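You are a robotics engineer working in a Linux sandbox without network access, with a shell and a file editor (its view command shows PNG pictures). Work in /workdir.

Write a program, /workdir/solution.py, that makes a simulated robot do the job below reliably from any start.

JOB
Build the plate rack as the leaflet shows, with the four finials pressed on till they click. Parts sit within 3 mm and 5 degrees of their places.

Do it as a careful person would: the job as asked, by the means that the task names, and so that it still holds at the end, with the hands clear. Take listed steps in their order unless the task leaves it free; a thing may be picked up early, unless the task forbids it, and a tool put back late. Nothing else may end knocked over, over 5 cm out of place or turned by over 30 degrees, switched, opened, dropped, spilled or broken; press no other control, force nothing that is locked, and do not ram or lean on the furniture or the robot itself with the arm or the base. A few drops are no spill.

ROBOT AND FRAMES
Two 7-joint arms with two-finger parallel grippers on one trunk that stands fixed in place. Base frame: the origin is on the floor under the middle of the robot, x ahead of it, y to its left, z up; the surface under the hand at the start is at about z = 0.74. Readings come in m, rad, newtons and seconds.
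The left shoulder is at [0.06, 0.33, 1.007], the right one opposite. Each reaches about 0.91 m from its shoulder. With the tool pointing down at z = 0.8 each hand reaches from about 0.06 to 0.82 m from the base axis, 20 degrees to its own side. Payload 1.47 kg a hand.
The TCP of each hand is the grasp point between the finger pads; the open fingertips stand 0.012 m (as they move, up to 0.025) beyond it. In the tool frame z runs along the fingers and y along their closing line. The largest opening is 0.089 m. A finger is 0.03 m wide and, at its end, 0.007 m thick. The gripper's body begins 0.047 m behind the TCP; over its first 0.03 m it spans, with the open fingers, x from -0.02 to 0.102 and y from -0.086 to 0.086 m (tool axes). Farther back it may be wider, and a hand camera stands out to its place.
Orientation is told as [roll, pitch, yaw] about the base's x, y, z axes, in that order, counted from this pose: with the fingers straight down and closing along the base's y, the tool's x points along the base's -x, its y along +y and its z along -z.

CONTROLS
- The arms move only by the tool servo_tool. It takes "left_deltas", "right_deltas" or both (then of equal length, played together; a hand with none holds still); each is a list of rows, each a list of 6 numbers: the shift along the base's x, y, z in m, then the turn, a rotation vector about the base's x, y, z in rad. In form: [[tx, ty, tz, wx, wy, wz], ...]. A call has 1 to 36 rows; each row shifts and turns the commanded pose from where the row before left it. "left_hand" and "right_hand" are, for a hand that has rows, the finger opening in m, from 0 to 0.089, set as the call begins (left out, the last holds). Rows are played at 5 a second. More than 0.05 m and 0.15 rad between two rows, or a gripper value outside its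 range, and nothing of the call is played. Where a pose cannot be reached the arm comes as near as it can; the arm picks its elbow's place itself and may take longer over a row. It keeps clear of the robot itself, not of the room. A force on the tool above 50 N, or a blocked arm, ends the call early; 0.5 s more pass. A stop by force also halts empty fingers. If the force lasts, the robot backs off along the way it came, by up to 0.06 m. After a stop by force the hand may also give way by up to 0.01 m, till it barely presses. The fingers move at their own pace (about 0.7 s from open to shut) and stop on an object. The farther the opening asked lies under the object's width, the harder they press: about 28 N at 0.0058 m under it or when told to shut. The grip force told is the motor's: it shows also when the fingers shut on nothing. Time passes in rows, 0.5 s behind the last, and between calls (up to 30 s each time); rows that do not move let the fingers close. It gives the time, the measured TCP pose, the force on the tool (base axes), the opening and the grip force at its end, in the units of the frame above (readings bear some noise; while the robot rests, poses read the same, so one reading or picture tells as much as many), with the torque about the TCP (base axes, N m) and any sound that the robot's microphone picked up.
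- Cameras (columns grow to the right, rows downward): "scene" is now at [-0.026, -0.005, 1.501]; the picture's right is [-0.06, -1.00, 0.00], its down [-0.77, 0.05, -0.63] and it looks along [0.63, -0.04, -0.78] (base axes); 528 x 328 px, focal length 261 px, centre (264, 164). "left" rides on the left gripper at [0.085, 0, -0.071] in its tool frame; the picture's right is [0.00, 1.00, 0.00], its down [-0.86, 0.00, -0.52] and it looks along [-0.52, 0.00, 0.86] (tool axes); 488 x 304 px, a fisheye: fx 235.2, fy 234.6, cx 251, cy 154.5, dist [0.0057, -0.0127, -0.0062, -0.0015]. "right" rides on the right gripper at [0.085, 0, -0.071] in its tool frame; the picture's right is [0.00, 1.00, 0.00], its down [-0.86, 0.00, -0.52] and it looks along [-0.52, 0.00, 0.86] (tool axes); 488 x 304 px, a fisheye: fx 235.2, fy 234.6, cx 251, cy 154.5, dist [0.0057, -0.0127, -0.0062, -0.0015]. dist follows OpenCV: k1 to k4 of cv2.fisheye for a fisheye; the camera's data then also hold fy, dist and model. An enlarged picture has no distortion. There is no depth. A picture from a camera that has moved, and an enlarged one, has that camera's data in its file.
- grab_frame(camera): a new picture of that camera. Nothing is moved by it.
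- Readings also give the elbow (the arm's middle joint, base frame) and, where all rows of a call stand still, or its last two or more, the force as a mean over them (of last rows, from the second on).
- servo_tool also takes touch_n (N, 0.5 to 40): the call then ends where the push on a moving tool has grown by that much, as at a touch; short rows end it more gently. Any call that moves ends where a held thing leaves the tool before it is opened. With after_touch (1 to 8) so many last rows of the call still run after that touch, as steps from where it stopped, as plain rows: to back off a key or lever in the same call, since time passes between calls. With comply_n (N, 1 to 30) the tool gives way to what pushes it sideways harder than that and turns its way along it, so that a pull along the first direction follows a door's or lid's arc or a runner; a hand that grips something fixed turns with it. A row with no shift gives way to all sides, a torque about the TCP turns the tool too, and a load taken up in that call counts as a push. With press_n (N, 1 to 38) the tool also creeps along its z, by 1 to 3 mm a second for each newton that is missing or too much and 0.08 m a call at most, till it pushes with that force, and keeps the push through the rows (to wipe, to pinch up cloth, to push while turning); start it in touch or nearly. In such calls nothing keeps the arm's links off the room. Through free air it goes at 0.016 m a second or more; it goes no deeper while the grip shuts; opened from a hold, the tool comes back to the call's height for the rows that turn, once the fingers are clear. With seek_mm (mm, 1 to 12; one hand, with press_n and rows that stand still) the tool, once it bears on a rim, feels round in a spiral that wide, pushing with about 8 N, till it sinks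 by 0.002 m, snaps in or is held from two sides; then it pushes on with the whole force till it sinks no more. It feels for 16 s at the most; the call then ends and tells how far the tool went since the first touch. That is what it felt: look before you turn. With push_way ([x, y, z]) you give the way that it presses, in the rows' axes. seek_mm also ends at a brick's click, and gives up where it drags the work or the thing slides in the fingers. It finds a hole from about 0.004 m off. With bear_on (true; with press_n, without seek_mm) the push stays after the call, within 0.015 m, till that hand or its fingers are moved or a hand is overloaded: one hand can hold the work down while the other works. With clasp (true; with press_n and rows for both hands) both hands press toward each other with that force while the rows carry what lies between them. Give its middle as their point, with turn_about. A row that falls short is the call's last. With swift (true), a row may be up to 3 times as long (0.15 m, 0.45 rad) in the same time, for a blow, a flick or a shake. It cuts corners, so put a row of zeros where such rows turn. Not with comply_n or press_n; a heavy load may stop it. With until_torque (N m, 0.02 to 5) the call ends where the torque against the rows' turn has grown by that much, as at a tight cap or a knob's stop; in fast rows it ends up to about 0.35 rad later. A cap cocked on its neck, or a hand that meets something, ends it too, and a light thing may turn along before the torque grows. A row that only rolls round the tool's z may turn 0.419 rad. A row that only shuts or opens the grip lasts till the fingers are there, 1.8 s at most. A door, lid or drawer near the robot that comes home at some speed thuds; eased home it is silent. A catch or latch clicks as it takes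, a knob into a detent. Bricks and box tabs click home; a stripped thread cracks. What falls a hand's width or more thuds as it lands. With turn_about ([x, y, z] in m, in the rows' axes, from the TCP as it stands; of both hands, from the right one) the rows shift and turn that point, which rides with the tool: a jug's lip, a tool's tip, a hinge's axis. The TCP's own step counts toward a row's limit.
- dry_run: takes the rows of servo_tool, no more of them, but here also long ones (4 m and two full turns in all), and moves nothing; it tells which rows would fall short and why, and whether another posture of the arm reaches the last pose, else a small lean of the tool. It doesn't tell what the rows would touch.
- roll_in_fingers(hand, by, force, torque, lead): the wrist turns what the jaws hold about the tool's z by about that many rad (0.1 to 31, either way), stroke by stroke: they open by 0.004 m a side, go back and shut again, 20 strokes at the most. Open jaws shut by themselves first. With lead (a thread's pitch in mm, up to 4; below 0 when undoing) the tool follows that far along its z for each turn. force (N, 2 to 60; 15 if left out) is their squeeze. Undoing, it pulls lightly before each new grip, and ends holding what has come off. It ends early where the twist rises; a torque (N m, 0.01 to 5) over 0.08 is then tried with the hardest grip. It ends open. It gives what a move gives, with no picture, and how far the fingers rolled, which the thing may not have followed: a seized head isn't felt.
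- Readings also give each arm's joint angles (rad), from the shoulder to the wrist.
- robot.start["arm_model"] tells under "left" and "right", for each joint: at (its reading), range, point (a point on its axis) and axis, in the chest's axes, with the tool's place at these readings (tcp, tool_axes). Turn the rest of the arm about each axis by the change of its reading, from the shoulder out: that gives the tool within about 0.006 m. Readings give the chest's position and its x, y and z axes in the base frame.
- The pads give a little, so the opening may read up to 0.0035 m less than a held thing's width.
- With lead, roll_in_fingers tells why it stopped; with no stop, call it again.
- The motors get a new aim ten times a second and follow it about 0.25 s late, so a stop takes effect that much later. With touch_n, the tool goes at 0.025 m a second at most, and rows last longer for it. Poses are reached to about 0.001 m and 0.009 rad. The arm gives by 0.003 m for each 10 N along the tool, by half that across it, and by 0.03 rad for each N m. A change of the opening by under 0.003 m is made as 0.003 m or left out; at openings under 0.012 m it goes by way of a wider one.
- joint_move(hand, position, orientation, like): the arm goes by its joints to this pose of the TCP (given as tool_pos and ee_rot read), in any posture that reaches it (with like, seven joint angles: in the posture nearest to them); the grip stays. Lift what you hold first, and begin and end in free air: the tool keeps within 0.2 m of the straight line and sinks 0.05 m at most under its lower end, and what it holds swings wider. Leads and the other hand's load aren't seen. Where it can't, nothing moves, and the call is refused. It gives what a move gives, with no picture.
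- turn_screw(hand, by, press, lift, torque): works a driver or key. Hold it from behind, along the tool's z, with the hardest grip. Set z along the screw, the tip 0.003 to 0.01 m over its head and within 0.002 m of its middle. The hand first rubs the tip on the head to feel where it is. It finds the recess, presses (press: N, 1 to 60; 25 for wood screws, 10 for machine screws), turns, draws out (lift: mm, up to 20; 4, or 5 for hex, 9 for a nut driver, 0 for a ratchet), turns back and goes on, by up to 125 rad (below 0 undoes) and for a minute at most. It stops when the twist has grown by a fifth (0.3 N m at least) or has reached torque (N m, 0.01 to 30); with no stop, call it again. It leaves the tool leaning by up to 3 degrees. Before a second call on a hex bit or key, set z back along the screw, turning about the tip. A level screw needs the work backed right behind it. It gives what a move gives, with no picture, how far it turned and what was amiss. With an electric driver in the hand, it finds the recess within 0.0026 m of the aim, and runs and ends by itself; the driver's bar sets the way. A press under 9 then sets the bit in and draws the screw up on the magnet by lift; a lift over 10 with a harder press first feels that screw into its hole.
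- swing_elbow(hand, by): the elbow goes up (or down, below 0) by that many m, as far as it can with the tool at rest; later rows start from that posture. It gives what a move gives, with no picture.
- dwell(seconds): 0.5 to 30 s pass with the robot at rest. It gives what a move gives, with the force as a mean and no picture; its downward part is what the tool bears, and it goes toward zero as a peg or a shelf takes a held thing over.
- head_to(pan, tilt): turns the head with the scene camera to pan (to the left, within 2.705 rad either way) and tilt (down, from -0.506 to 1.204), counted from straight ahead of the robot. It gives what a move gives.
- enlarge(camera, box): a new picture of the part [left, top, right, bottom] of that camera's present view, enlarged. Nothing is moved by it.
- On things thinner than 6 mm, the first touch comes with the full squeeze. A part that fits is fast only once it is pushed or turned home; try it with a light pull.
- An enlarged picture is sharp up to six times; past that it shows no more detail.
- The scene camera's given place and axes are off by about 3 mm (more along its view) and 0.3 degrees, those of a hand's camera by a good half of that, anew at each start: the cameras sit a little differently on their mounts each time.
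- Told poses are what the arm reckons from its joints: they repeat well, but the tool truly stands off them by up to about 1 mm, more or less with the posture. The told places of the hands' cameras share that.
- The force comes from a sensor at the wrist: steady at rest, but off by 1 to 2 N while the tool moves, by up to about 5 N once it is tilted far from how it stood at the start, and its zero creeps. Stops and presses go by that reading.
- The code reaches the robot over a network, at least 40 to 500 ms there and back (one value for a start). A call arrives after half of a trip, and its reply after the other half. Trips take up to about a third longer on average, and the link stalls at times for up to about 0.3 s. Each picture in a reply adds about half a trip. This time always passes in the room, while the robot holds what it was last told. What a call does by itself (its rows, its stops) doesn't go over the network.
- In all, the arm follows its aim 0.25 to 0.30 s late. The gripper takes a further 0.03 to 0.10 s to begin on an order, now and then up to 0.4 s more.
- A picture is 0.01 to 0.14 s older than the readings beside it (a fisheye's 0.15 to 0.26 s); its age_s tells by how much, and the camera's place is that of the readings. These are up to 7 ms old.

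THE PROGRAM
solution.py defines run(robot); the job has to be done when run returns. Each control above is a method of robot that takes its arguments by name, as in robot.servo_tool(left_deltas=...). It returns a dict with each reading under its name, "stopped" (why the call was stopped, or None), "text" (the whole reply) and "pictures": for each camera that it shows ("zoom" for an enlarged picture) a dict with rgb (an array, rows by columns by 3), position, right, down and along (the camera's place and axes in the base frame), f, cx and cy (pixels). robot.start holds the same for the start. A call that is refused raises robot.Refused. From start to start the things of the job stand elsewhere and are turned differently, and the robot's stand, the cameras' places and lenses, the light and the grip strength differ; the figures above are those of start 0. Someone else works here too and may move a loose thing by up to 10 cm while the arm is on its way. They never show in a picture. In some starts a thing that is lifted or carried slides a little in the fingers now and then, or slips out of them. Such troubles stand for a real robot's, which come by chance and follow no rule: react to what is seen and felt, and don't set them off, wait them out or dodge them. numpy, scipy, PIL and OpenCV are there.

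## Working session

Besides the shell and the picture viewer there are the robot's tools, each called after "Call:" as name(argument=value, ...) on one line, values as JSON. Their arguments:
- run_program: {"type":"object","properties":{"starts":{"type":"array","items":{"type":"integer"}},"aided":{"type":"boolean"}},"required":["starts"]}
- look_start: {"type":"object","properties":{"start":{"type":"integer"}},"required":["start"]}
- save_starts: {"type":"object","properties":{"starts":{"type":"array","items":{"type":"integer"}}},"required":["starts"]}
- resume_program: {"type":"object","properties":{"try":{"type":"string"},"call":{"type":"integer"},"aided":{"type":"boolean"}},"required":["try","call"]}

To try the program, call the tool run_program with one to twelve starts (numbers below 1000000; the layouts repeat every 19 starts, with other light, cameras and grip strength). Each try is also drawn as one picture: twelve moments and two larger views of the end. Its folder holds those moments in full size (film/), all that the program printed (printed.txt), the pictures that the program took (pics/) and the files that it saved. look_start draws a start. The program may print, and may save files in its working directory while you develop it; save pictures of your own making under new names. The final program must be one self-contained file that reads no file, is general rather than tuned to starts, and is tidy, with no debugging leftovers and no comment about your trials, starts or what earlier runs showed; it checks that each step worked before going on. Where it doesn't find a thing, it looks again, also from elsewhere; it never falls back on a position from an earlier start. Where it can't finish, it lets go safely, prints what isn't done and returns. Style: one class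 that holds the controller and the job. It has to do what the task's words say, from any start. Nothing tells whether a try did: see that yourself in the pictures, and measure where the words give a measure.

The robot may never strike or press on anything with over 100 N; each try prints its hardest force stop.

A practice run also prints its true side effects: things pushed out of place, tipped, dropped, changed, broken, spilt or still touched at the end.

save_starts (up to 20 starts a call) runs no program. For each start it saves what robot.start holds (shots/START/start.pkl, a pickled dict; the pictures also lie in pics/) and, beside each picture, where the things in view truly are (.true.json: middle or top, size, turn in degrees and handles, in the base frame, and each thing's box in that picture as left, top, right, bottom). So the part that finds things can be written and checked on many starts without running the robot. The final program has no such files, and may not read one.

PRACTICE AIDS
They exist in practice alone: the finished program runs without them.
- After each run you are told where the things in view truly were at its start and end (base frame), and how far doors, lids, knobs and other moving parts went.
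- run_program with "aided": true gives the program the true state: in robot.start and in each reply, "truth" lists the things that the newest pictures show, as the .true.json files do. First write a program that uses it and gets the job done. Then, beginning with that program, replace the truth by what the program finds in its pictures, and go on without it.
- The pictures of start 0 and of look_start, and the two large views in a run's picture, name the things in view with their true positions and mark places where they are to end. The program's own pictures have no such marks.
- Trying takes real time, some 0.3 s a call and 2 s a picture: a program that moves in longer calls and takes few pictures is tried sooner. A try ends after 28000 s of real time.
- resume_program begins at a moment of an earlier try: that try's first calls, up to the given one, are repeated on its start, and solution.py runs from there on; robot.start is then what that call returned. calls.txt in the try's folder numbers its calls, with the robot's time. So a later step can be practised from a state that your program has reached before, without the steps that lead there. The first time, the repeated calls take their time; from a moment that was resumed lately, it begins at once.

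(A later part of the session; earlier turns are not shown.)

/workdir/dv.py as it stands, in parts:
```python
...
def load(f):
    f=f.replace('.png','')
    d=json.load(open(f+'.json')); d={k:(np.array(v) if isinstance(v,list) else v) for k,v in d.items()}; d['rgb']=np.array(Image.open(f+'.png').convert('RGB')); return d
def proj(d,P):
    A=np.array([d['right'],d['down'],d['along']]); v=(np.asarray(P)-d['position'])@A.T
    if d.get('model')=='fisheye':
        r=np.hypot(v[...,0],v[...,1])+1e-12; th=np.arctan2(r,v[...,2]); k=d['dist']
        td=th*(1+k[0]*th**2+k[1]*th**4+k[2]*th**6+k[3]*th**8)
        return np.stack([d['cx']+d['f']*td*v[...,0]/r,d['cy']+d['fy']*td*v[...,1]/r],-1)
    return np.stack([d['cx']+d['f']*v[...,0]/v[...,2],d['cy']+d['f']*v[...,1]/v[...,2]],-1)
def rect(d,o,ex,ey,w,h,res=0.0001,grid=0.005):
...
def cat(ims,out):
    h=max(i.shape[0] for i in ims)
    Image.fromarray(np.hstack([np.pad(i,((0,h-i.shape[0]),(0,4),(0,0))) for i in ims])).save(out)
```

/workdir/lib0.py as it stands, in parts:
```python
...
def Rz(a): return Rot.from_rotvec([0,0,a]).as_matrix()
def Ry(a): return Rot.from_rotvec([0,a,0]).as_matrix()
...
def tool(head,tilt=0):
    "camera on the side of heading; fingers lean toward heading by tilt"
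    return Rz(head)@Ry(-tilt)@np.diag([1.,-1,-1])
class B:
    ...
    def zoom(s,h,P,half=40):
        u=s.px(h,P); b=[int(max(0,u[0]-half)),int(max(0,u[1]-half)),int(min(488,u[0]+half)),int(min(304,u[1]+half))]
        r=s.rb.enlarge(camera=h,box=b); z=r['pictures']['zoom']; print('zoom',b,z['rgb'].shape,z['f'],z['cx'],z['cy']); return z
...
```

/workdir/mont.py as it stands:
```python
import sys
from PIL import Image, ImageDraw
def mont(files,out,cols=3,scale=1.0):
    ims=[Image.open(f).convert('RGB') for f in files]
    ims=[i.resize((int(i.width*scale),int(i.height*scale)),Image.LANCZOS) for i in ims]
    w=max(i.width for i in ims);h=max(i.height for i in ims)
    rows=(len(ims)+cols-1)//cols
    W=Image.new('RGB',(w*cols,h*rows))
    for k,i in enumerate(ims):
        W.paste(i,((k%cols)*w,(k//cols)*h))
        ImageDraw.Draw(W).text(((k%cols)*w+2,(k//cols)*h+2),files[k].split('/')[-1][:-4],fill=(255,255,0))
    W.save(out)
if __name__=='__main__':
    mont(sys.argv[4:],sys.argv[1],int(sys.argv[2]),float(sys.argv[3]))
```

Call:
run_program(starts=[10,11,12,13,14,15,16,17,18])

```text
start 10: the program ran to its end; ended at 9 s after 10 calls; force stops 0; side effects: none; picture: runs/007_start10/film.png
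truly, at the start (base frame, m): plate rack base middle [0.703, 0.132, 0.751], turned -77.0 degrees; corner post middle [0.703, 0.469, 0.818], turned -90.0 degrees; corner post middle [0.703, 0.423, 0.818], turned -90.0 degrees; corner post middle [0.703, 0.377, 0.818], turned -90.0 degrees; corner post middle [0.703, 0.331, 0.818], turned -90.0 degrees; dowel middle [0.655, 0.469, 0.804], turned -90.0 degrees; dowel middle [0.655, 0.423, 0.804], turned -90.0 degrees; dowel middle [0.655, 0.377, 0.804], turned -90.0 degrees; dowel middle [0.655, 0.331, 0.804], turned -90.0 degrees; dowel middle [0.607, 0.469, 0.804], turned -90.0 degrees; dowel middle [0.607, 0.423, 0.804], turned -90.0 degrees; dowel middle [0.607, 0.377, 0.804], turned -90.0 degrees; dowel middle [0.607, 0.331, 0.804], turned -90.0 degrees; drilled top rail middle [0.715, -0.123, 0.76], turned 0.0 degrees; walnut cap strip middle [0.715, -0.239, 0.756], turned 0.0 degrees; drilled top rail middle [0.635, -0.192, 0.76], turned 180.0 degrees
truly, at the end (base frame, m): plate rack base middle [0.703, 0.132, 0.751], turned -77.0 degrees; corner post middle [0.703, 0.469, 0.818], turned -90.0 degrees; corner post middle [0.703, 0.423, 0.818], turned -90.0 degrees; corner post middle [0.703, 0.377, 0.818], turned -90.0 degrees; corner post middle [0.703, 0.331, 0.818], turned -90.0 degrees; dowel middle [0.655, 0.469, 0.804], turned -90.0 degrees; dowel middle [0.655, 0.423, 0.804], turned -90.0 degrees; dowel middle [0.655, 0.377, 0.804], turned -90.0 degrees; dowel middle [0.655, 0.331, 0.804], turned -90.0 degrees; dowel middle [0.607, 0.469, 0.804], turned -90.0 degrees; dowel middle [0.607, 0.423, 0.804], turned -90.0 degrees; dowel middle [0.607, 0.377, 0.804], turned -90.0 degrees; dowel middle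 [0.607, 0.331, 0.804], turned -90.0 degrees; drilled top rail middle [0.715, -0.123, 0.76], turned 0.0 degrees; walnut cap strip middle [0.715, -0.239, 0.756], turned 0.0 degrees; drilled top rail middle [0.635, -0.192, 0.76], turned 180.0 degrees
ik [-0.8585 -0.6497  0.      2.3733 -0.0001  1.4182 -0.3585] 7.532936003744522e-11
jm None 3.1 [ 0.2494 -0.5501  1.0502] [-0.838, -0.653, -0.019, 2.374, -0.007, 1.419, -0.346]
ik [-0.9203 -0.5668  0.      2.3195  0.      1.3889 -0.4202] 3.6723478618506455e-11
jm None 7.0 [0.2497 0.5801 1.0499] [-0.895, -0.567, -0.019, 2.32, -0.012, 1.389, -0.408]

start 11: the program ran to its end; ended at 11 s after 10 calls; force stops 0; side effects: none; picture: runs/007_start11/film.png
truly, at the start (base frame, m): plate rack base middle [0.714, 0.164, 0.751], turned 93.0 degrees; corner post middle [0.653, 0.519, 0.818], turned -90.0 degrees; corner post middle [0.653, 0.473, 0.818], turned -90.0 degrees; corner post middle [0.653, 0.427, 0.818], turned -90.0 degrees; corner post middle [0.653, 0.381, 0.818], turned -90.0 degrees; dowel middle [0.605, 0.519, 0.804], turned -90.0 degrees; dowel middle [0.605, 0.473, 0.804], turned -90.0 degrees; dowel middle [0.605, 0.427, 0.804], turned -90.0 degrees; dowel middle [0.605, 0.381, 0.804], turned -90.0 degrees; dowel middle [0.557, 0.519, 0.804], turned -90.0 degrees; dowel middle [0.557, 0.473, 0.804], turned -90.0 degrees; dowel middle [0.557, 0.427, 0.804], turned -90.0 degrees; dowel middle [0.557, 0.381, 0.804], turned -90.0 degrees; drilled top rail middle [0.665, -0.073, 0.76], turned 0.0 degrees; walnut cap strip middle [0.665, -0.189, 0.756], turned 0.0 degrees; drilled top rail middle [0.665, -0.131, 0.76], turned 0.0 degrees
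truly, at the end (base frame, m): plate rack base middle [0.714, 0.164, 0.751], turned 93.0 degrees; corner post middle [0.653, 0.519, 0.818], turned -90.0 degrees; corner post middle [0.653, 0.473, 0.818], turned -90.0 degrees; corner post middle [0.653, 0.427, 0.818], turned -90.0 degrees; corner post middle [0.653, 0.381, 0.818], turned -90.0 degrees; dowel middle [0.605, 0.519, 0.804], turned -90.0 degrees; dowel middle [0.605, 0.473, 0.804], turned -90.0 degrees; dowel middle [0.605, 0.427, 0.804], turned -90.0 degrees; dowel middle [0.605, 0.381, 0.804], turned -90.0 degrees; dowel middle [0.557, 0.519, 0.804], turned -90.0 degrees; dowel middle [0.557, 0.473, 0.804], turned -90.0 degrees; dowel middle [0.557, 0.427, 0.804], turned -90.0 degrees; dowel middle [0.557, 0.381, 0.804], turned -90.0 degrees; drilled top rail middle [0.665, -0.073, 0.76], turned 0.0 degrees; walnut cap strip middle [0.665, -0.189, 0.756], turned 0.0 degrees; drilled top rail middle [0.665, -0.131, 0.76], turned 0.0 degrees
ik [-0.859  -0.6503 -0.      2.3726  0.0001  1.4193 -0.3591] 1.0391326949156297e-10
jm None 3.3 [ 0.2495 -0.5498  1.0498] [-0.831, -0.651, -0.019, 2.375, -0.014, 1.419, -0.346]
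ik [-0.9206 -0.5663 -0.      2.3182 -0.      1.3897 -0.4206] 4.0263219770133165e-12
jm None 7.3 [0.2502 0.5795 1.0503] [-0.941, -0.569, 0.014, 2.32, 0.012, 1.389, -0.435]

start 12: the program ran to its end; ended at 10 s after 10 calls; force stops 0; side effects: none; picture: runs/007_start12/film.png
truly, at the start (base frame, m): plate rack base middle [0.707, -0.01, 0.751], turned -69.0 degrees; corner post middle [0.653, 0.319, 0.818], turned -90.0 degrees; corner post middle [0.653, 0.273, 0.818], turned -90.0 degrees; corner post middle [0.653, 0.227, 0.818], turned -90.0 degrees; corner post middle [0.653, 0.181, 0.818], turned -90.0 degrees; dowel middle [0.605, 0.319, 0.804], turned -90.0 degrees; dowel middle [0.605, 0.273, 0.804], turned -90.0 degrees; dowel middle [0.605, 0.227, 0.804], turned -90.0 degrees; dowel middle [0.605, 0.181, 0.804], turned -90.0 degrees; dowel middle [0.557, 0.319, 0.804], turned -90.0 degrees; dowel middle [0.557, 0.273, 0.804], turned -90.0 degrees; dowel middle [0.557, 0.227, 0.804], turned -90.0 degrees; dowel middle [0.557, 0.181, 0.804], turned -90.0 degrees; drilled top rail middle [0.665, -0.273, 0.76], turned 0.0 degrees; walnut cap strip middle [0.668, -0.381, 0.756], turned -3.0 degrees; drilled top rail middle [0.665, -0.331, 0.76], turned 0.0 degrees
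truly, at the end (base frame, m): plate rack base middle [0.707, -0.01, 0.751], turned -69.0 degrees; corner post middle [0.653, 0.319, 0.818], turned -90.0 degrees; corner post middle [0.653, 0.273, 0.818], turned -90.0 degrees; corner post middle [0.653, 0.227, 0.818], turned -90.0 degrees; corner post middle [0.653, 0.181, 0.818], turned -90.0 degrees; dowel middle [0.605, 0.319, 0.804], turned -90.0 degrees; dowel middle [0.605, 0.273, 0.804], turned -90.0 degrees; dowel middle [0.605, 0.227, 0.804], turned -90.0 degrees; dowel middle [0.605, 0.181, 0.804], turned -90.0 degrees; dowel middle [0.557, 0.319, 0.804], turned -90.0 degrees; dowel middle [0.557, 0.273, 0.804], turned -90.0 degrees; dowel middle [0.557, 0.227, 0.804], turned -90.0 degrees; dowel middle [0.557, 0.181, 0.804], turned -90.0 degrees; drilled top rail middle [0.665, -0.273, 0.76], turned 0.0 degrees; walnut cap strip middle [0.668, -0.381, 0.756], turned -3.0 degrees; drilled top rail middle [0.665, -0.331, 0.76], turned 0.0 degrees
ik [-0.8585 -0.6505  0.      2.373   0.      1.419  -0.3584] 9.536364098491313e-12
jm None 3.4 [ 0.2495 -0.5499  1.05  ] [-0.843, -0.651, -0.014, 2.372, -0.005, 1.421, -0.353]
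ik [-0.9213 -0.5662 -0.      2.3188 -0.      1.3891 -0.4215] 1.4256072701836456e-11
jm None 7.3 [0.2497 0.5802 1.0503] [-0.89, -0.567, -0.023, 2.32, -0.014, 1.389, -0.405]

start 13: the program ran to its end; ended at 9 s after 10 calls; force stops 0; side effects: none; picture: runs/007_start13/film.png
truly, at the start (base frame, m): plate rack base middle [0.62, 0.117, 0.751], turned -87.0 degrees; corner post middle [0.603, 0.469, 0.818], turned -90.0 degrees; corner post middle [0.603, 0.423, 0.818], turned -90.0 degrees; corner post middle [0.603, 0.377, 0.818], turned -90.0 degrees; corner post middle [0.603, 0.331, 0.818], turned -90.0 degrees; dowel middle [0.555, 0.469, 0.804], turned -90.0 degrees; dowel middle [0.555, 0.423, 0.804], turned -90.0 degrees; dowel middle [0.555, 0.377, 0.804], turned -90.0 degrees; dowel middle [0.555, 0.331, 0.804], turned -90.0 degrees; dowel middle [0.507, 0.469, 0.804], turned -90.0 degrees; dowel middle [0.507, 0.423, 0.804], turned -90.0 degrees; dowel middle [0.507, 0.377, 0.804], turned -90.0 degrees; dowel middle [0.507, 0.331, 0.804], turned -90.0 degrees; drilled top rail middle [0.593, -0.108, 0.76], turned -165.0 degrees; walnut cap strip middle [0.615, -0.239, 0.756], turned 0.0 degrees; drilled top rail middle [0.688, -0.187, 0.76], turned 0.0 degrees
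truly, at the end (base frame, m): plate rack base middle [0.62, 0.117, 0.751], turned -87.0 degrees; corner post middle [0.603, 0.469, 0.818], turned -90.0 degrees; corner post middle [0.603, 0.423, 0.818], turned -90.0 degrees; corner post middle [0.603, 0.377, 0.818], turned -90.0 degrees; corner post middle [0.603, 0.331, 0.818], turned -90.0 degrees; dowel middle [0.555, 0.469, 0.804], turned -90.0 degrees; dowel middle [0.555, 0.423, 0.804], turned -90.0 degrees; dowel middle [0.555, 0.377, 0.804], turned -90.0 degrees; dowel middle [0.555, 0.331, 0.804], turned -90.0 degrees; dowel middle [0.507, 0.469, 0.804], turned -90.0 degrees; dowel middle [0.507, 0.423, 0.804], turned -90.0 degrees; dowel middle [0.507, 0.377, 0.804], turned -90.0 degrees; dowel middle [0.507, 0.331, 0.804], turned -90.0 degrees; drilled top rail middle [0.593, -0.108, 0.76], turned -165.0 degrees; walnut cap strip middle [0.615, -0.239, 0.756], turned 0.0 degrees; drilled top rail middle [0.688, -0.187, 0.76], turned 0.0 degrees
ik [-0.8588 -0.6504 -0.      2.3721  0.0001  1.4197 -0.3589] 3.5131057991642687e-11
jm None 3.2 [ 0.2491 -0.55    1.0497] [-0.831, -0.654, -0.021, 2.377, -0.012, 1.417, -0.344]
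ik [-0.9216 -0.5663 -0.      2.3182 -0.      1.3897 -0.4215] 4.0325406304313255e-11
jm None 6.9 [0.2497 0.5799 1.0494] [-0.897, -0.564, -0.021, 2.318, -0.007, 1.391, -0.41]

start 14: the program ran to its end; ended at 9 s after 10 calls; force stops 0; side effects: none; picture: runs/007_start14/film.png
truly, at the start (base frame, m): plate rack base middle [0.729, -0.037, 0.751], turned 78.0 degrees; corner post middle [0.653, 0.369, 0.818], turned -90.0 degrees; corner post middle [0.653, 0.323, 0.818], turned -90.0 degrees; corner post middle [0.653, 0.277, 0.818], turned -90.0 degrees; corner post middle [0.653, 0.231, 0.818], turned -90.0 degrees; dowel middle [0.605, 0.369, 0.804], turned -90.0 degrees; dowel middle [0.605, 0.323, 0.804], turned -90.0 degrees; dowel middle [0.605, 0.277, 0.804], turned -90.0 degrees; dowel middle [0.605, 0.231, 0.804], turned -90.0 degrees; dowel middle [0.557, 0.369, 0.804], turned -90.0 degrees; dowel middle [0.557, 0.323, 0.804], turned -90.0 degrees; dowel middle [0.557, 0.277, 0.804], turned -90.0 degrees; dowel middle [0.557, 0.231, 0.804], turned -90.0 degrees; drilled top rail middle [0.665, -0.223, 0.76], turned 0.0 degrees; walnut cap strip middle [0.667, -0.339, 0.756], turned 4.0 degrees; drilled top rail middle [0.665, -0.281, 0.76], turned 0.0 degrees
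truly, at the end (base frame, m): plate rack base middle [0.729, -0.037, 0.751], turned 78.0 degrees; corner post middle [0.653, 0.369, 0.818], turned -90.0 degrees; corner post middle [0.653, 0.323, 0.818], turned -90.0 degrees; corner post middle [0.653, 0.277, 0.818], turned -90.0 degrees; corner post middle [0.653, 0.231, 0.818], turned -90.0 degrees; dowel middle [0.605, 0.369, 0.804], turned -90.0 degrees; dowel middle [0.605, 0.323, 0.804], turned -90.0 degrees; dowel middle [0.605, 0.277, 0.804], turned -90.0 degrees; dowel middle [0.605, 0.231, 0.804], turned -90.0 degrees; dowel middle [0.557, 0.369, 0.804], turned -90.0 degrees; dowel middle [0.557, 0.323, 0.804], turned -90.0 degrees; dowel middle [0.557, 0.277, 0.804], turned -90.0 degrees; dowel middle [0.557, 0.231, 0.804], turned -90.0 degrees; drilled top rail middle [0.665, -0.223, 0.76], turned 0.0 degrees; walnut cap strip middle [0.667, -0.339, 0.756], turned 4.0 degrees; drilled top rail middle [0.665, -0.281, 0.76], turned 0.0 degrees
ik [-0.8583 -0.6505  0.      2.3727 -0.0001  1.4193 -0.3582] 2.5244258465866202e-12
jm None 3.4 [ 0.2494 -0.5503  1.0503] [-0.838, -0.651, -0.019, 2.372, -0.007, 1.421, -0.349]
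ik [-0.9209 -0.5658  0.      2.3182 -0.      1.3891 -0.4209] 3.3811800171828297e-12
jm None 7.3 [0.2495 0.5804 1.0496] [-0.894, -0.565, -0.023, 2.32, -0.012, 1.389, -0.408]

start 15: the program ran to its end; ended at 10 s after 10 calls; force stops 0; side effects: none; picture: runs/007_start15/film.png
truly, at the start (base frame, m): plate rack base middle [0.62, 0.115, 0.751], turned 92.0 degrees; corner post middle [0.603, 0.519, 0.818], turned -90.0 degrees; corner post middle [0.603, 0.473, 0.818], turned -90.0 degrees; corner post middle [0.603, 0.427, 0.818], turned -90.0 degrees; corner post middle [0.603, 0.381, 0.818], turned -90.0 degrees; dowel middle [0.555, 0.519, 0.804], turned -90.0 degrees; dowel middle [0.555, 0.473, 0.804], turned -90.0 degrees; dowel middle [0.555, 0.427, 0.804], turned -90.0 degrees; dowel middle [0.555, 0.381, 0.804], turned -90.0 degrees; dowel middle [0.507, 0.519, 0.804], turned -90.0 degrees; dowel middle [0.507, 0.473, 0.804], turned -90.0 degrees; dowel middle [0.507, 0.427, 0.804], turned -90.0 degrees; dowel middle [0.507, 0.381, 0.804], turned -90.0 degrees; drilled top rail middle [0.615, -0.073, 0.76], turned 0.0 degrees; walnut cap strip middle [0.612, -0.195, 0.756], turned 2.0 degrees; drilled top rail middle [0.491, -0.131, 0.758], turned -4.0 degrees
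truly, at the end (base frame, m): plate rack base middle [0.62, 0.115, 0.751], turned 92.0 degrees; corner post middle [0.603, 0.519, 0.818], turned -90.0 degrees; corner post middle [0.603, 0.473, 0.818], turned -90.0 degrees; corner post middle [0.603, 0.427, 0.818], turned -90.0 degrees; corner post middle [0.603, 0.381, 0.818], turned -90.0 degrees; dowel middle [0.555, 0.519, 0.804], turned -90.0 degrees; dowel middle [0.555, 0.473, 0.804], turned -90.0 degrees; dowel middle [0.555, 0.427, 0.804], turned -90.0 degrees; dowel middle [0.555, 0.381, 0.804], turned -90.0 degrees; dowel middle [0.507, 0.519, 0.804], turned -90.0 degrees; dowel middle [0.507, 0.473, 0.804], turned -90.0 degrees; dowel middle [0.507, 0.427, 0.804], turned -90.0 degrees; dowel middle [0.507, 0.381, 0.804], turned -90.0 degrees; drilled top rail middle [0.615, -0.073, 0.76], turned 0.0 degrees; walnut cap strip middle [0.612, -0.195, 0.756], turned 2.0 degrees; drilled top rail middle [0.491, -0.131, 0.758], turned -4.0 degrees
ik [-0.8585 -0.6506  0.      2.3735 -0.0001  1.4188 -0.3584] 5.642867367058031e-11
jm None 3.2 [ 0.2499 -0.5498  1.0503] [-0.827, -0.648, -0.023, 2.37, -0.014, 1.422, -0.342]
ik [-0.9209 -0.5664  0.      2.3191  0.0001  1.3888 -0.4211] 5.4282159762534785e-11
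jm None 7.5 [0.2501 0.5802 1.0498] [-0.883, -0.567, -0.03, 2.32, -0.016, 1.388, -0.403]

start 16: the program ran to its end; ended at 9 s after 10 calls; force stops 0; side effects: none; picture: runs/007_start16/film.png
truly, at the start (base frame, m): plate rack base middle [0.683, 0.094, 0.751], turned -88.0 degrees; corner post middle [0.703, 0.469, 0.818], turned -90.0 degrees; corner post middle [0.703, 0.423, 0.818], turned -90.0 degrees; corner post middle [0.703, 0.377, 0.818], turned -90.0 degrees; corner post middle [0.703, 0.331, 0.818], turned -90.0 degrees; dowel middle [0.655, 0.469, 0.804], turned -90.0 degrees; dowel middle [0.655, 0.423, 0.804], turned -90.0 degrees; dowel middle [0.655, 0.377, 0.804], turned -90.0 degrees; dowel middle [0.655, 0.331, 0.804], turned -90.0 degrees; dowel middle [0.607, 0.469, 0.804], turned -90.0 degrees; dowel middle [0.607, 0.423, 0.804], turned -90.0 degrees; dowel middle [0.607, 0.377, 0.804], turned -90.0 degrees; dowel middle [0.607, 0.331, 0.804], turned -90.0 degrees; drilled top rail middle [0.73, -0.144, 0.76], turned 6.0 degrees; walnut cap strip middle [0.754, -0.247, 0.756], turned 0.0 degrees; drilled top rail middle [0.527, -0.082, 0.748], turned -89.0 degrees
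truly, at the end (base frame, m): plate rack base middle [0.683, 0.094, 0.751], turned -88.0 degrees; corner post middle [0.703, 0.469, 0.818], turned -90.0 degrees; corner post middle [0.703, 0.423, 0.818], turned -90.0 degrees; corner post middle [0.703, 0.377, 0.818], turned -90.0 degrees; corner post middle [0.703, 0.331, 0.818], turned -90.0 degrees; dowel middle [0.655, 0.469, 0.804], turned -90.0 degrees; dowel middle [0.655, 0.423, 0.804], turned -90.0 degrees; dowel middle [0.655, 0.377, 0.804], turned -90.0 degrees; dowel middle [0.655, 0.331, 0.804], turned -90.0 degrees; dowel middle [0.607, 0.469, 0.804], turned -90.0 degrees; dowel middle [0.607, 0.423, 0.804], turned -90.0 degrees; dowel middle [0.607, 0.377, 0.804], turned -90.0 degrees; dowel middle [0.607, 0.331, 0.804], turned -90.0 degrees; drilled top rail middle [0.73, -0.144, 0.76], turned 6.0 degrees; walnut cap strip middle [0.754, -0.247, 0.756], turned 0.0 degrees; drilled top rail middle [0.527, -0.082, 0.748], turned -89.0 degrees
ik [-0.8586 -0.6513 -0.      2.3735  0.0001  1.4194 -0.3585] 5.759996543870763e-11
jm None 3.1 [ 0.2497 -0.5503  1.0499] [-0.84, -0.651, -0.017, 2.374, -0.007, 1.419, -0.349]
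ik [-0.9214 -0.5661 -0.      2.3185 -0.0001  1.3893 -0.4213] 1.2550130742938213e-11
jm None 7.4 [0.2497 0.5796 1.0503] [-0.885, -0.569, -0.028, 2.32, -0.016, 1.388, -0.405]

start 17: the program ran to its end; ended at 10 s after 10 calls; force stops 0; side effects: none; picture: runs/007_start17/film.png
truly, at the start (base frame, m): plate rack base middle [0.711, -0.004, 0.751], turned 70.0 degrees; corner post middle [0.653, 0.369, 0.818], turned -90.0 degrees; corner post middle [0.653, 0.323, 0.818], turned -90.0 degrees; corner post middle [0.653, 0.277, 0.818], turned -90.0 degrees; corner post middle [0.653, 0.231, 0.818], turned -90.0 degrees; dowel middle [0.605, 0.369, 0.804], turned -90.0 degrees; dowel middle [0.605, 0.323, 0.804], turned -90.0 degrees; dowel middle [0.605, 0.277, 0.804], turned -90.0 degrees; dowel middle [0.605, 0.231, 0.804], turned -90.0 degrees; dowel middle [0.557, 0.369, 0.804], turned -90.0 degrees; dowel middle [0.557, 0.323, 0.804], turned -90.0 degrees; dowel middle [0.557, 0.277, 0.804], turned -90.0 degrees; dowel middle [0.557, 0.231, 0.804], turned -90.0 degrees; drilled top rail middle [0.665, -0.223, 0.76], turned 0.0 degrees; walnut cap strip middle [0.664, -0.331, 0.756], turned 1.0 degrees; drilled top rail middle [0.665, -0.281, 0.76], turned 0.0 degrees
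truly, at the end (base frame, m): plate rack base middle [0.711, -0.004, 0.751], turned 70.0 degrees; corner post middle [0.653, 0.369, 0.818], turned -90.0 degrees; corner post middle [0.653, 0.323, 0.818], turned -90.0 degrees; corner post middle [0.653, 0.277, 0.818], turned -90.0 degrees; corner post middle [0.653, 0.231, 0.818], turned -90.0 degrees; dowel middle [0.605, 0.369, 0.804], turned -90.0 degrees; dowel middle [0.605, 0.323, 0.804], turned -90.0 degrees; dowel middle [0.605, 0.277, 0.804], turned -90.0 degrees; dowel middle [0.605, 0.231, 0.804], turned -90.0 degrees; dowel middle [0.557, 0.369, 0.804], turned -90.0 degrees; dowel middle [0.557, 0.323, 0.804], turned -90.0 degrees; dowel middle [0.557, 0.277, 0.804], turned -90.0 degrees; dowel middle [0.557, 0.231, 0.804], turned -90.0 degrees; drilled top rail middle [0.665, -0.223, 0.76], turned 0.0 degrees; walnut cap strip middle [0.664, -0.331, 0.756], turned 1.0 degrees; drilled top rail middle [0.665, -0.281, 0.76], turned 0.0 degrees
ik [-0.8586 -0.6502 -0.      2.3729 -0.0001  1.419  -0.3586] 7.251757990342092e-11
jm None 3.5 [ 0.2494 -0.5497  1.0497] [-0.841, -0.651, -0.012, 2.374, -0.007, 1.421, -0.346]
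ik [-0.9211 -0.5662 -0.      2.3187  0.0001  1.389  -0.421 ] 2.944011206169826e-11
jm None 7.3 [0.2498 0.5794 1.0504] [-0.892, -0.571, -0.023, 2.321, -0.012, 1.389, -0.408]

start 18: the program ran to its end; ended at 10 s after 10 calls; force stops 0; side effects: none; picture: runs/007_start18/film.png
truly, at the start (base frame, m): plate rack base middle [0.75, 0.108, 0.751], turned -73.0 degrees; corner post middle [0.703, 0.469, 0.818], turned -90.0 degrees; corner post middle [0.703, 0.423, 0.818], turned -90.0 degrees; corner post middle [0.703, 0.377, 0.818], turned -90.0 degrees; corner post middle [0.703, 0.331, 0.818], turned -90.0 degrees; dowel middle [0.655, 0.469, 0.804], turned -90.0 degrees; dowel middle [0.655, 0.423, 0.804], turned -90.0 degrees; dowel middle [0.655, 0.377, 0.804], turned -90.0 degrees; dowel middle [0.655, 0.331, 0.804], turned -90.0 degrees; dowel middle [0.607, 0.469, 0.804], turned -90.0 degrees; dowel middle [0.607, 0.423, 0.804], turned -90.0 degrees; dowel middle [0.607, 0.377, 0.804], turned -90.0 degrees; dowel middle [0.607, 0.331, 0.804], turned -90.0 degrees; drilled top rail middle [0.661, -0.079, 0.754], turned 2.0 degrees; walnut cap strip middle [0.715, -0.239, 0.756], turned 0.0 degrees; drilled top rail middle [0.796, -0.18, 0.76], turned -6.0 degrees
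truly, at the end (base frame, m): plate rack base middle [0.75, 0.108, 0.751], turned -73.0 degrees; corner post middle [0.703, 0.469, 0.818], turned -90.0 degrees; corner post middle [0.703, 0.423, 0.818], turned -90.0 degrees; corner post middle [0.703, 0.377, 0.818], turned -90.0 degrees; corner post middle [0.703, 0.331, 0.818], turned -90.0 degrees; dowel middle [0.655, 0.469, 0.804], turned -90.0 degrees; dowel middle [0.655, 0.423, 0.804], turned -90.0 degrees; dowel middle [0.655, 0.377, 0.804], turned -90.0 degrees; dowel middle [0.655, 0.331, 0.804], turned -90.0 degrees; dowel middle [0.607, 0.469, 0.804], turned -90.0 degrees; dowel middle [0.607, 0.423, 0.804], turned -90.0 degrees; dowel middle [0.607, 0.377, 0.804], turned -90.0 degrees; dowel middle [0.607, 0.331, 0.804], turned -90.0 degrees; drilled top rail middle [0.661, -0.079, 0.754], turned 2.0 degrees; walnut cap strip middle [0.715, -0.239, 0.756], turned 0.0 degrees; drilled top rail middle [0.796, -0.18, 0.76], turned -6.0 degrees
ik [-0.8589 -0.6499 -0.      2.3727  0.0001  1.419  -0.359 ] 4.396044720515148e-11
jm None 3.2 [ 0.2495 -0.5503  1.0498] [-0.838, -0.649, -0.017, 2.372, -0.009, 1.421, -0.347]
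ik [-0.9208 -0.5665 -0.      2.3187  0.0001  1.3894 -0.4207] 1.2841666142606915e-12
jm None 7.3 [0.25   0.5801 1.0499] [-0.894, -0.565, -0.024, 2.32, -0.009, 1.389, -0.408]
```

```bash
cd /workdir; mkdir -p data; for s in $(seq 0 18); do cp -r $(ls -d runs/00[67]_start$s)/pics data/s$s; done; python3 - <<'E'
from dv import *
import glob
def top(s,z=0.76,res=0.002):
    xs=np.arange(1.02,0.28,-res); ys=np.arange(0.62,-0.55,-res)
    P=np.stack(np.broadcast_arrays(xs[:,None],ys[None,:],z),-1)
    out=np.zeros(P.shape,np.uint8); best=np.zeros(P.shape[:2])
    for f in sorted(glob.glob(f'data/s{s}/*zoom.png')):
        d=load(f); u=proj(d,P).astype(np.float32); h,w=d['rgb'].shape[:2]
        m=np.minimum(np.minimum(u[...,0],w-u[...,0]),np.minimum(u[...,1],h-u[...,1]))
        im=cv2.remap(d['rgb'],u[...,0]-.5,u[...,1]-.5,cv2.INTER_LINEAR); k=m>best; out[k]=im[k]; best[k]=m[k]
    cv2.putText(out,str(s),(5,25),0,0.8,(255,255,0),2)
    return out
T=[top(s) for s in range(19)]+[np.zeros_like(top(0))]*2
Image.fromarray(np.vstack([np.hstack(T[i:i+3]) for i in (0,3,6)])).save('m.png')
Image.fromarray(np.vstack([np.hstack(T[i:i+3]) for i in (9,12,15,18)])).save('m2.png')
E
```

```text
(no output)
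```

View /workdir/m.png

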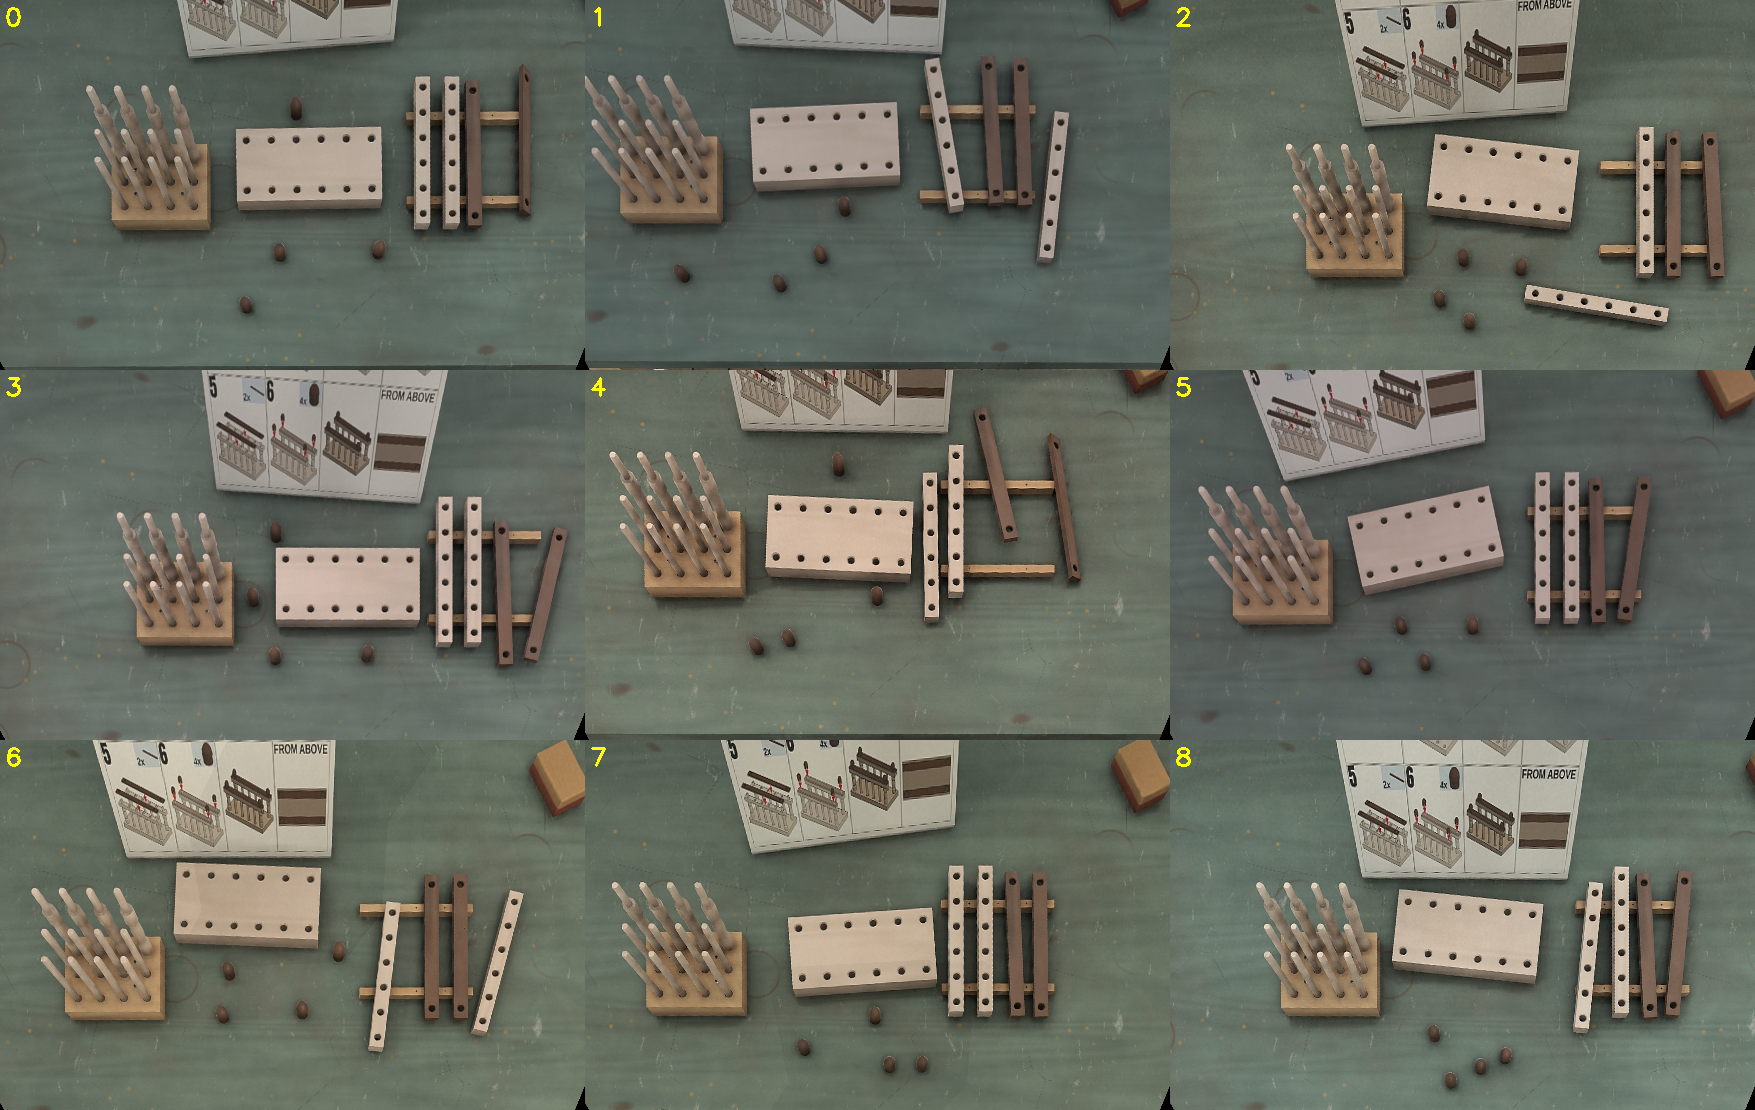

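View /workdir/m2.png

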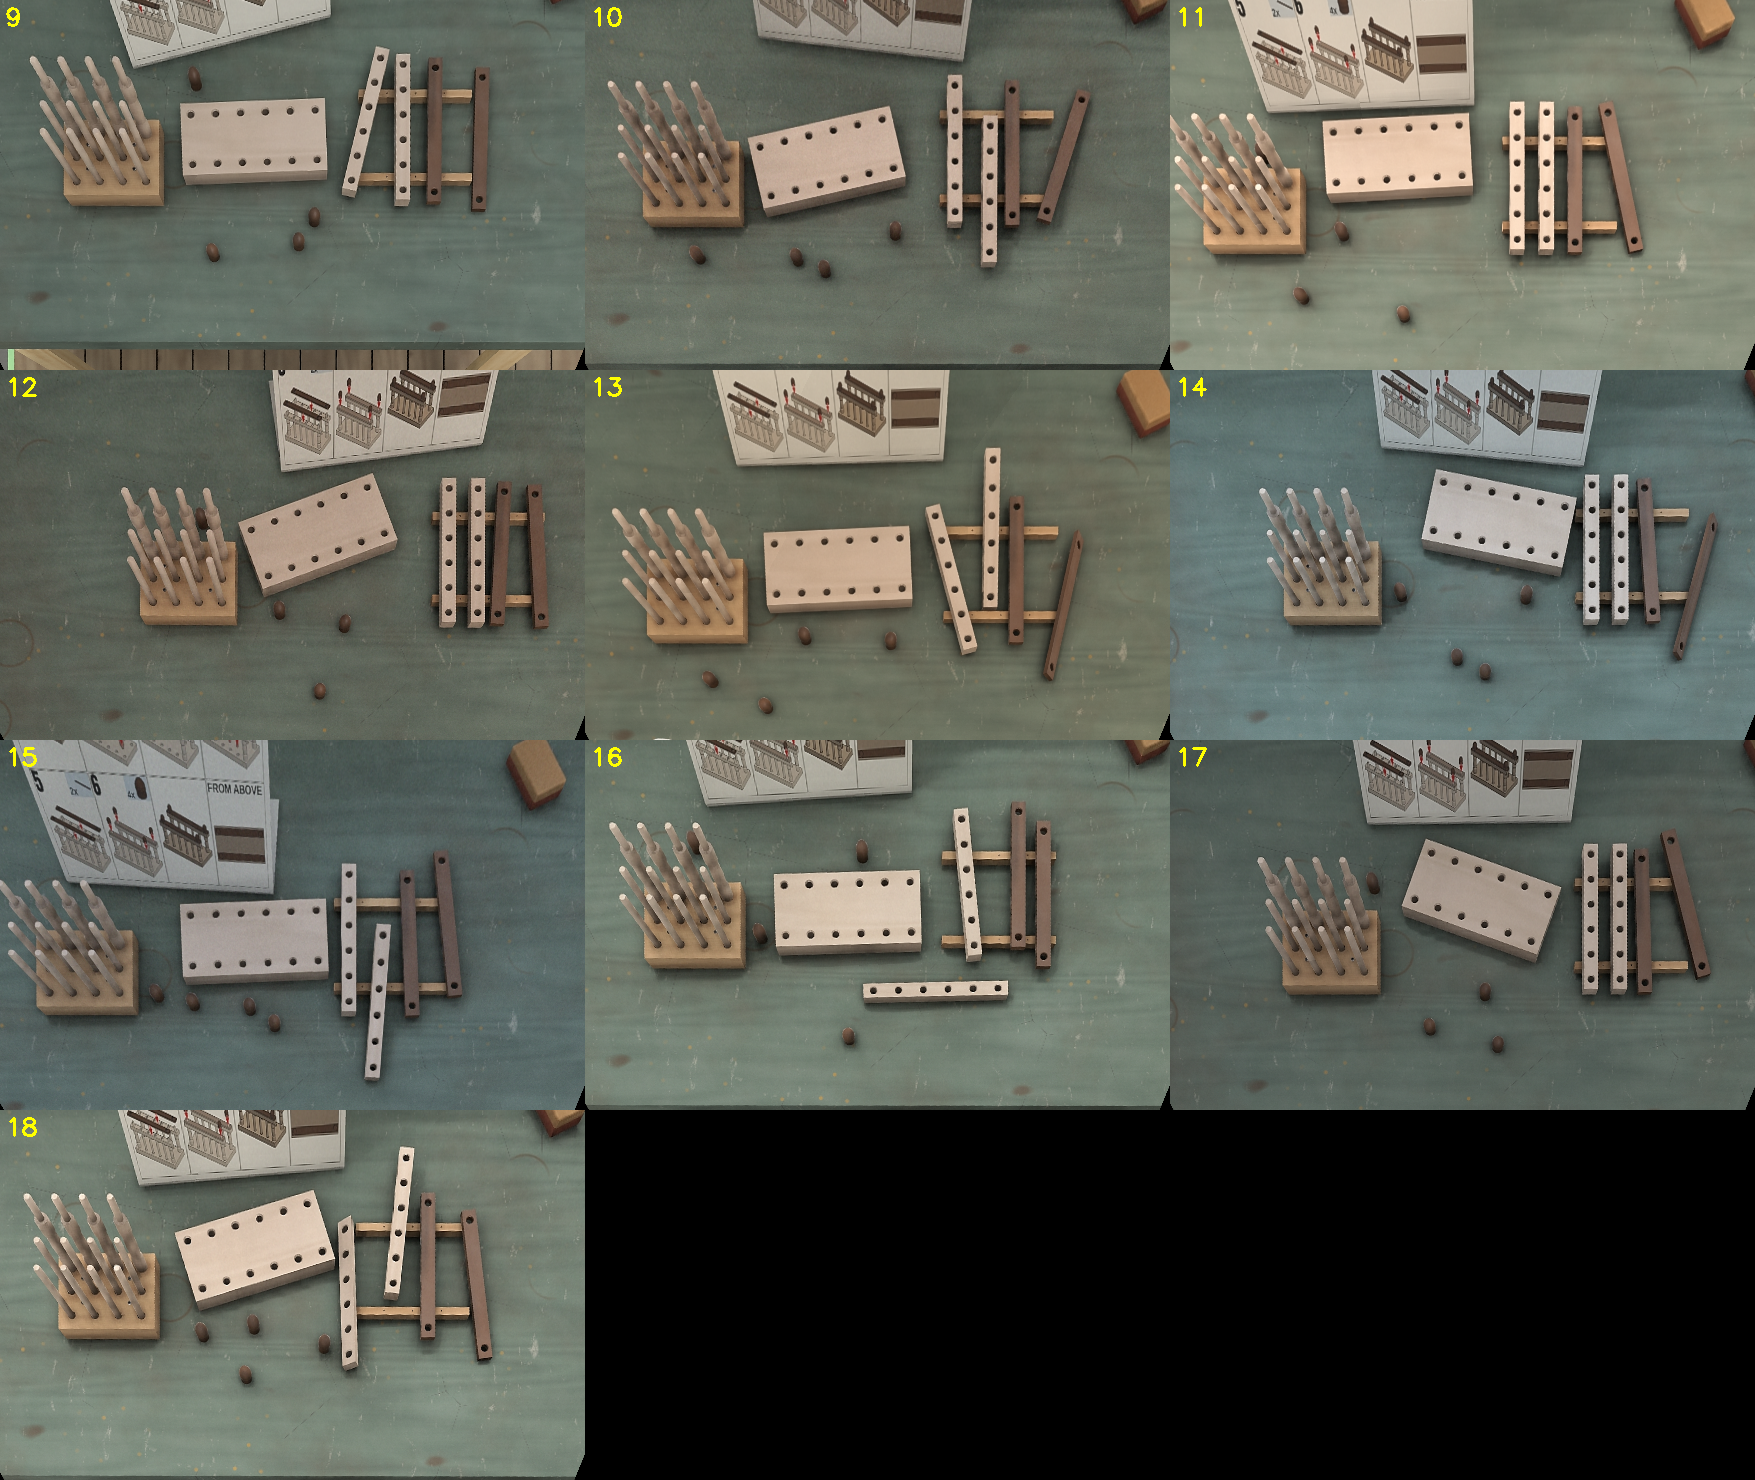

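```bash
cd /workdir
python3 - <<'E'
from dv import *
def ray(d,u):
    v=np.array([(u[0]-d['cx'])/d['f'],(u[1]-d['cy'])/d['f'],1]); return v@np.array([d['right'],d['down'],d['along']])
def onz(d,u,z):
    r=ray(d,u); return d['position']+r*(z-d['position'][2])/r[2]
d=load('runs/002_start0/pics/001_zoom'); Image.fromarray(d['rgb']).save('m2.png')
r4='runs/004_start7/pics/'
d=load(r4+'066_zoom'); u=np.array([(1469-1317)/0.9,(845-439)/0.9]); P=onz(d,u,0.74); print(P)
h=P-d['position'];h[2]=0;h/=np.linalg.norm(h); ex=np.cross(h,[0,0,1])
ims=[rect(d,P+[0,0,0.015],ex,[0,0,-1],0.04,0.06,0.0001)]
d=load('runs/002_start0/pics/006_zoom'); ims.append(rect(d,[0.655,0.3,0.766],[0,-1,0],[-1,0,0],0.24,0.22,0.0004,0.01))
d=load('runs/002_start0/pics/009_zoom'); ims.append(rect(d,[0.715,-0.31,0.752],[0,-1,0],[-1,0,0],0.28,0.24,0.0004,0.01))
cat(ims,'m.png')
d=load('runs/002_start0/pics/000_scene')
a,b=onz(d,(191,109),0.742),onz(d,(285,101),0.742); w=np.linalg.norm(a-b); print(a,b,w)
for z in np.arange(0.9,1.06,0.02):
    c,e=onz(d,(181,33),z),onz(d,(283,30),z); print(z,c,e,np.linalg.norm(c-e))
E
df -h /workdir | tail -1
```

```text
[0.4061 0.1867 0.74  ]
[0.9338 0.2644 0.742 ] [ 0.9641 -0.1678  0.742 ] 0.43323216989919083
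0.9 [1.3391 0.3251 0.9   ] [ 1.3391 -0.1912  0.9   ] 0.5163050271534464
0.92 [1.2937 0.3141 0.92  ] [ 1.2937 -0.185   0.92  ] 0.49912349546780754
0.9400000000000001 [1.2483 0.3031 0.94  ] [ 1.2483 -0.1788  0.94  ] 0.48194196378216875
0.9600000000000001 [1.2028 0.2921 0.96  ] [ 1.2029 -0.1726  0.96  ] 0.46476043209652984
0.9800000000000001 [1.1574 0.2812 0.98  ] [ 1.1574 -0.1664  0.98  ] 0.44757890041089105
1.0 [1.112  0.2702 1.    ] [ 1.112  -0.1602  1.    ] 0.43039736872525236
1.02 [1.0665 0.2592 1.02  ] [ 1.0666 -0.154   1.02  ] 0.4132158370396135
1.04 [1.0211 0.2482 1.04  ] [ 1.0211 -0.1478  1.04  ] 0.39603430535397466
1.06 [0.9757 0.2372 1.06  ] [ 0.9757 -0.1416  1.06  ] 0.37885277366833575
/dev/vda        252G  1.6G   80G   2% /
```

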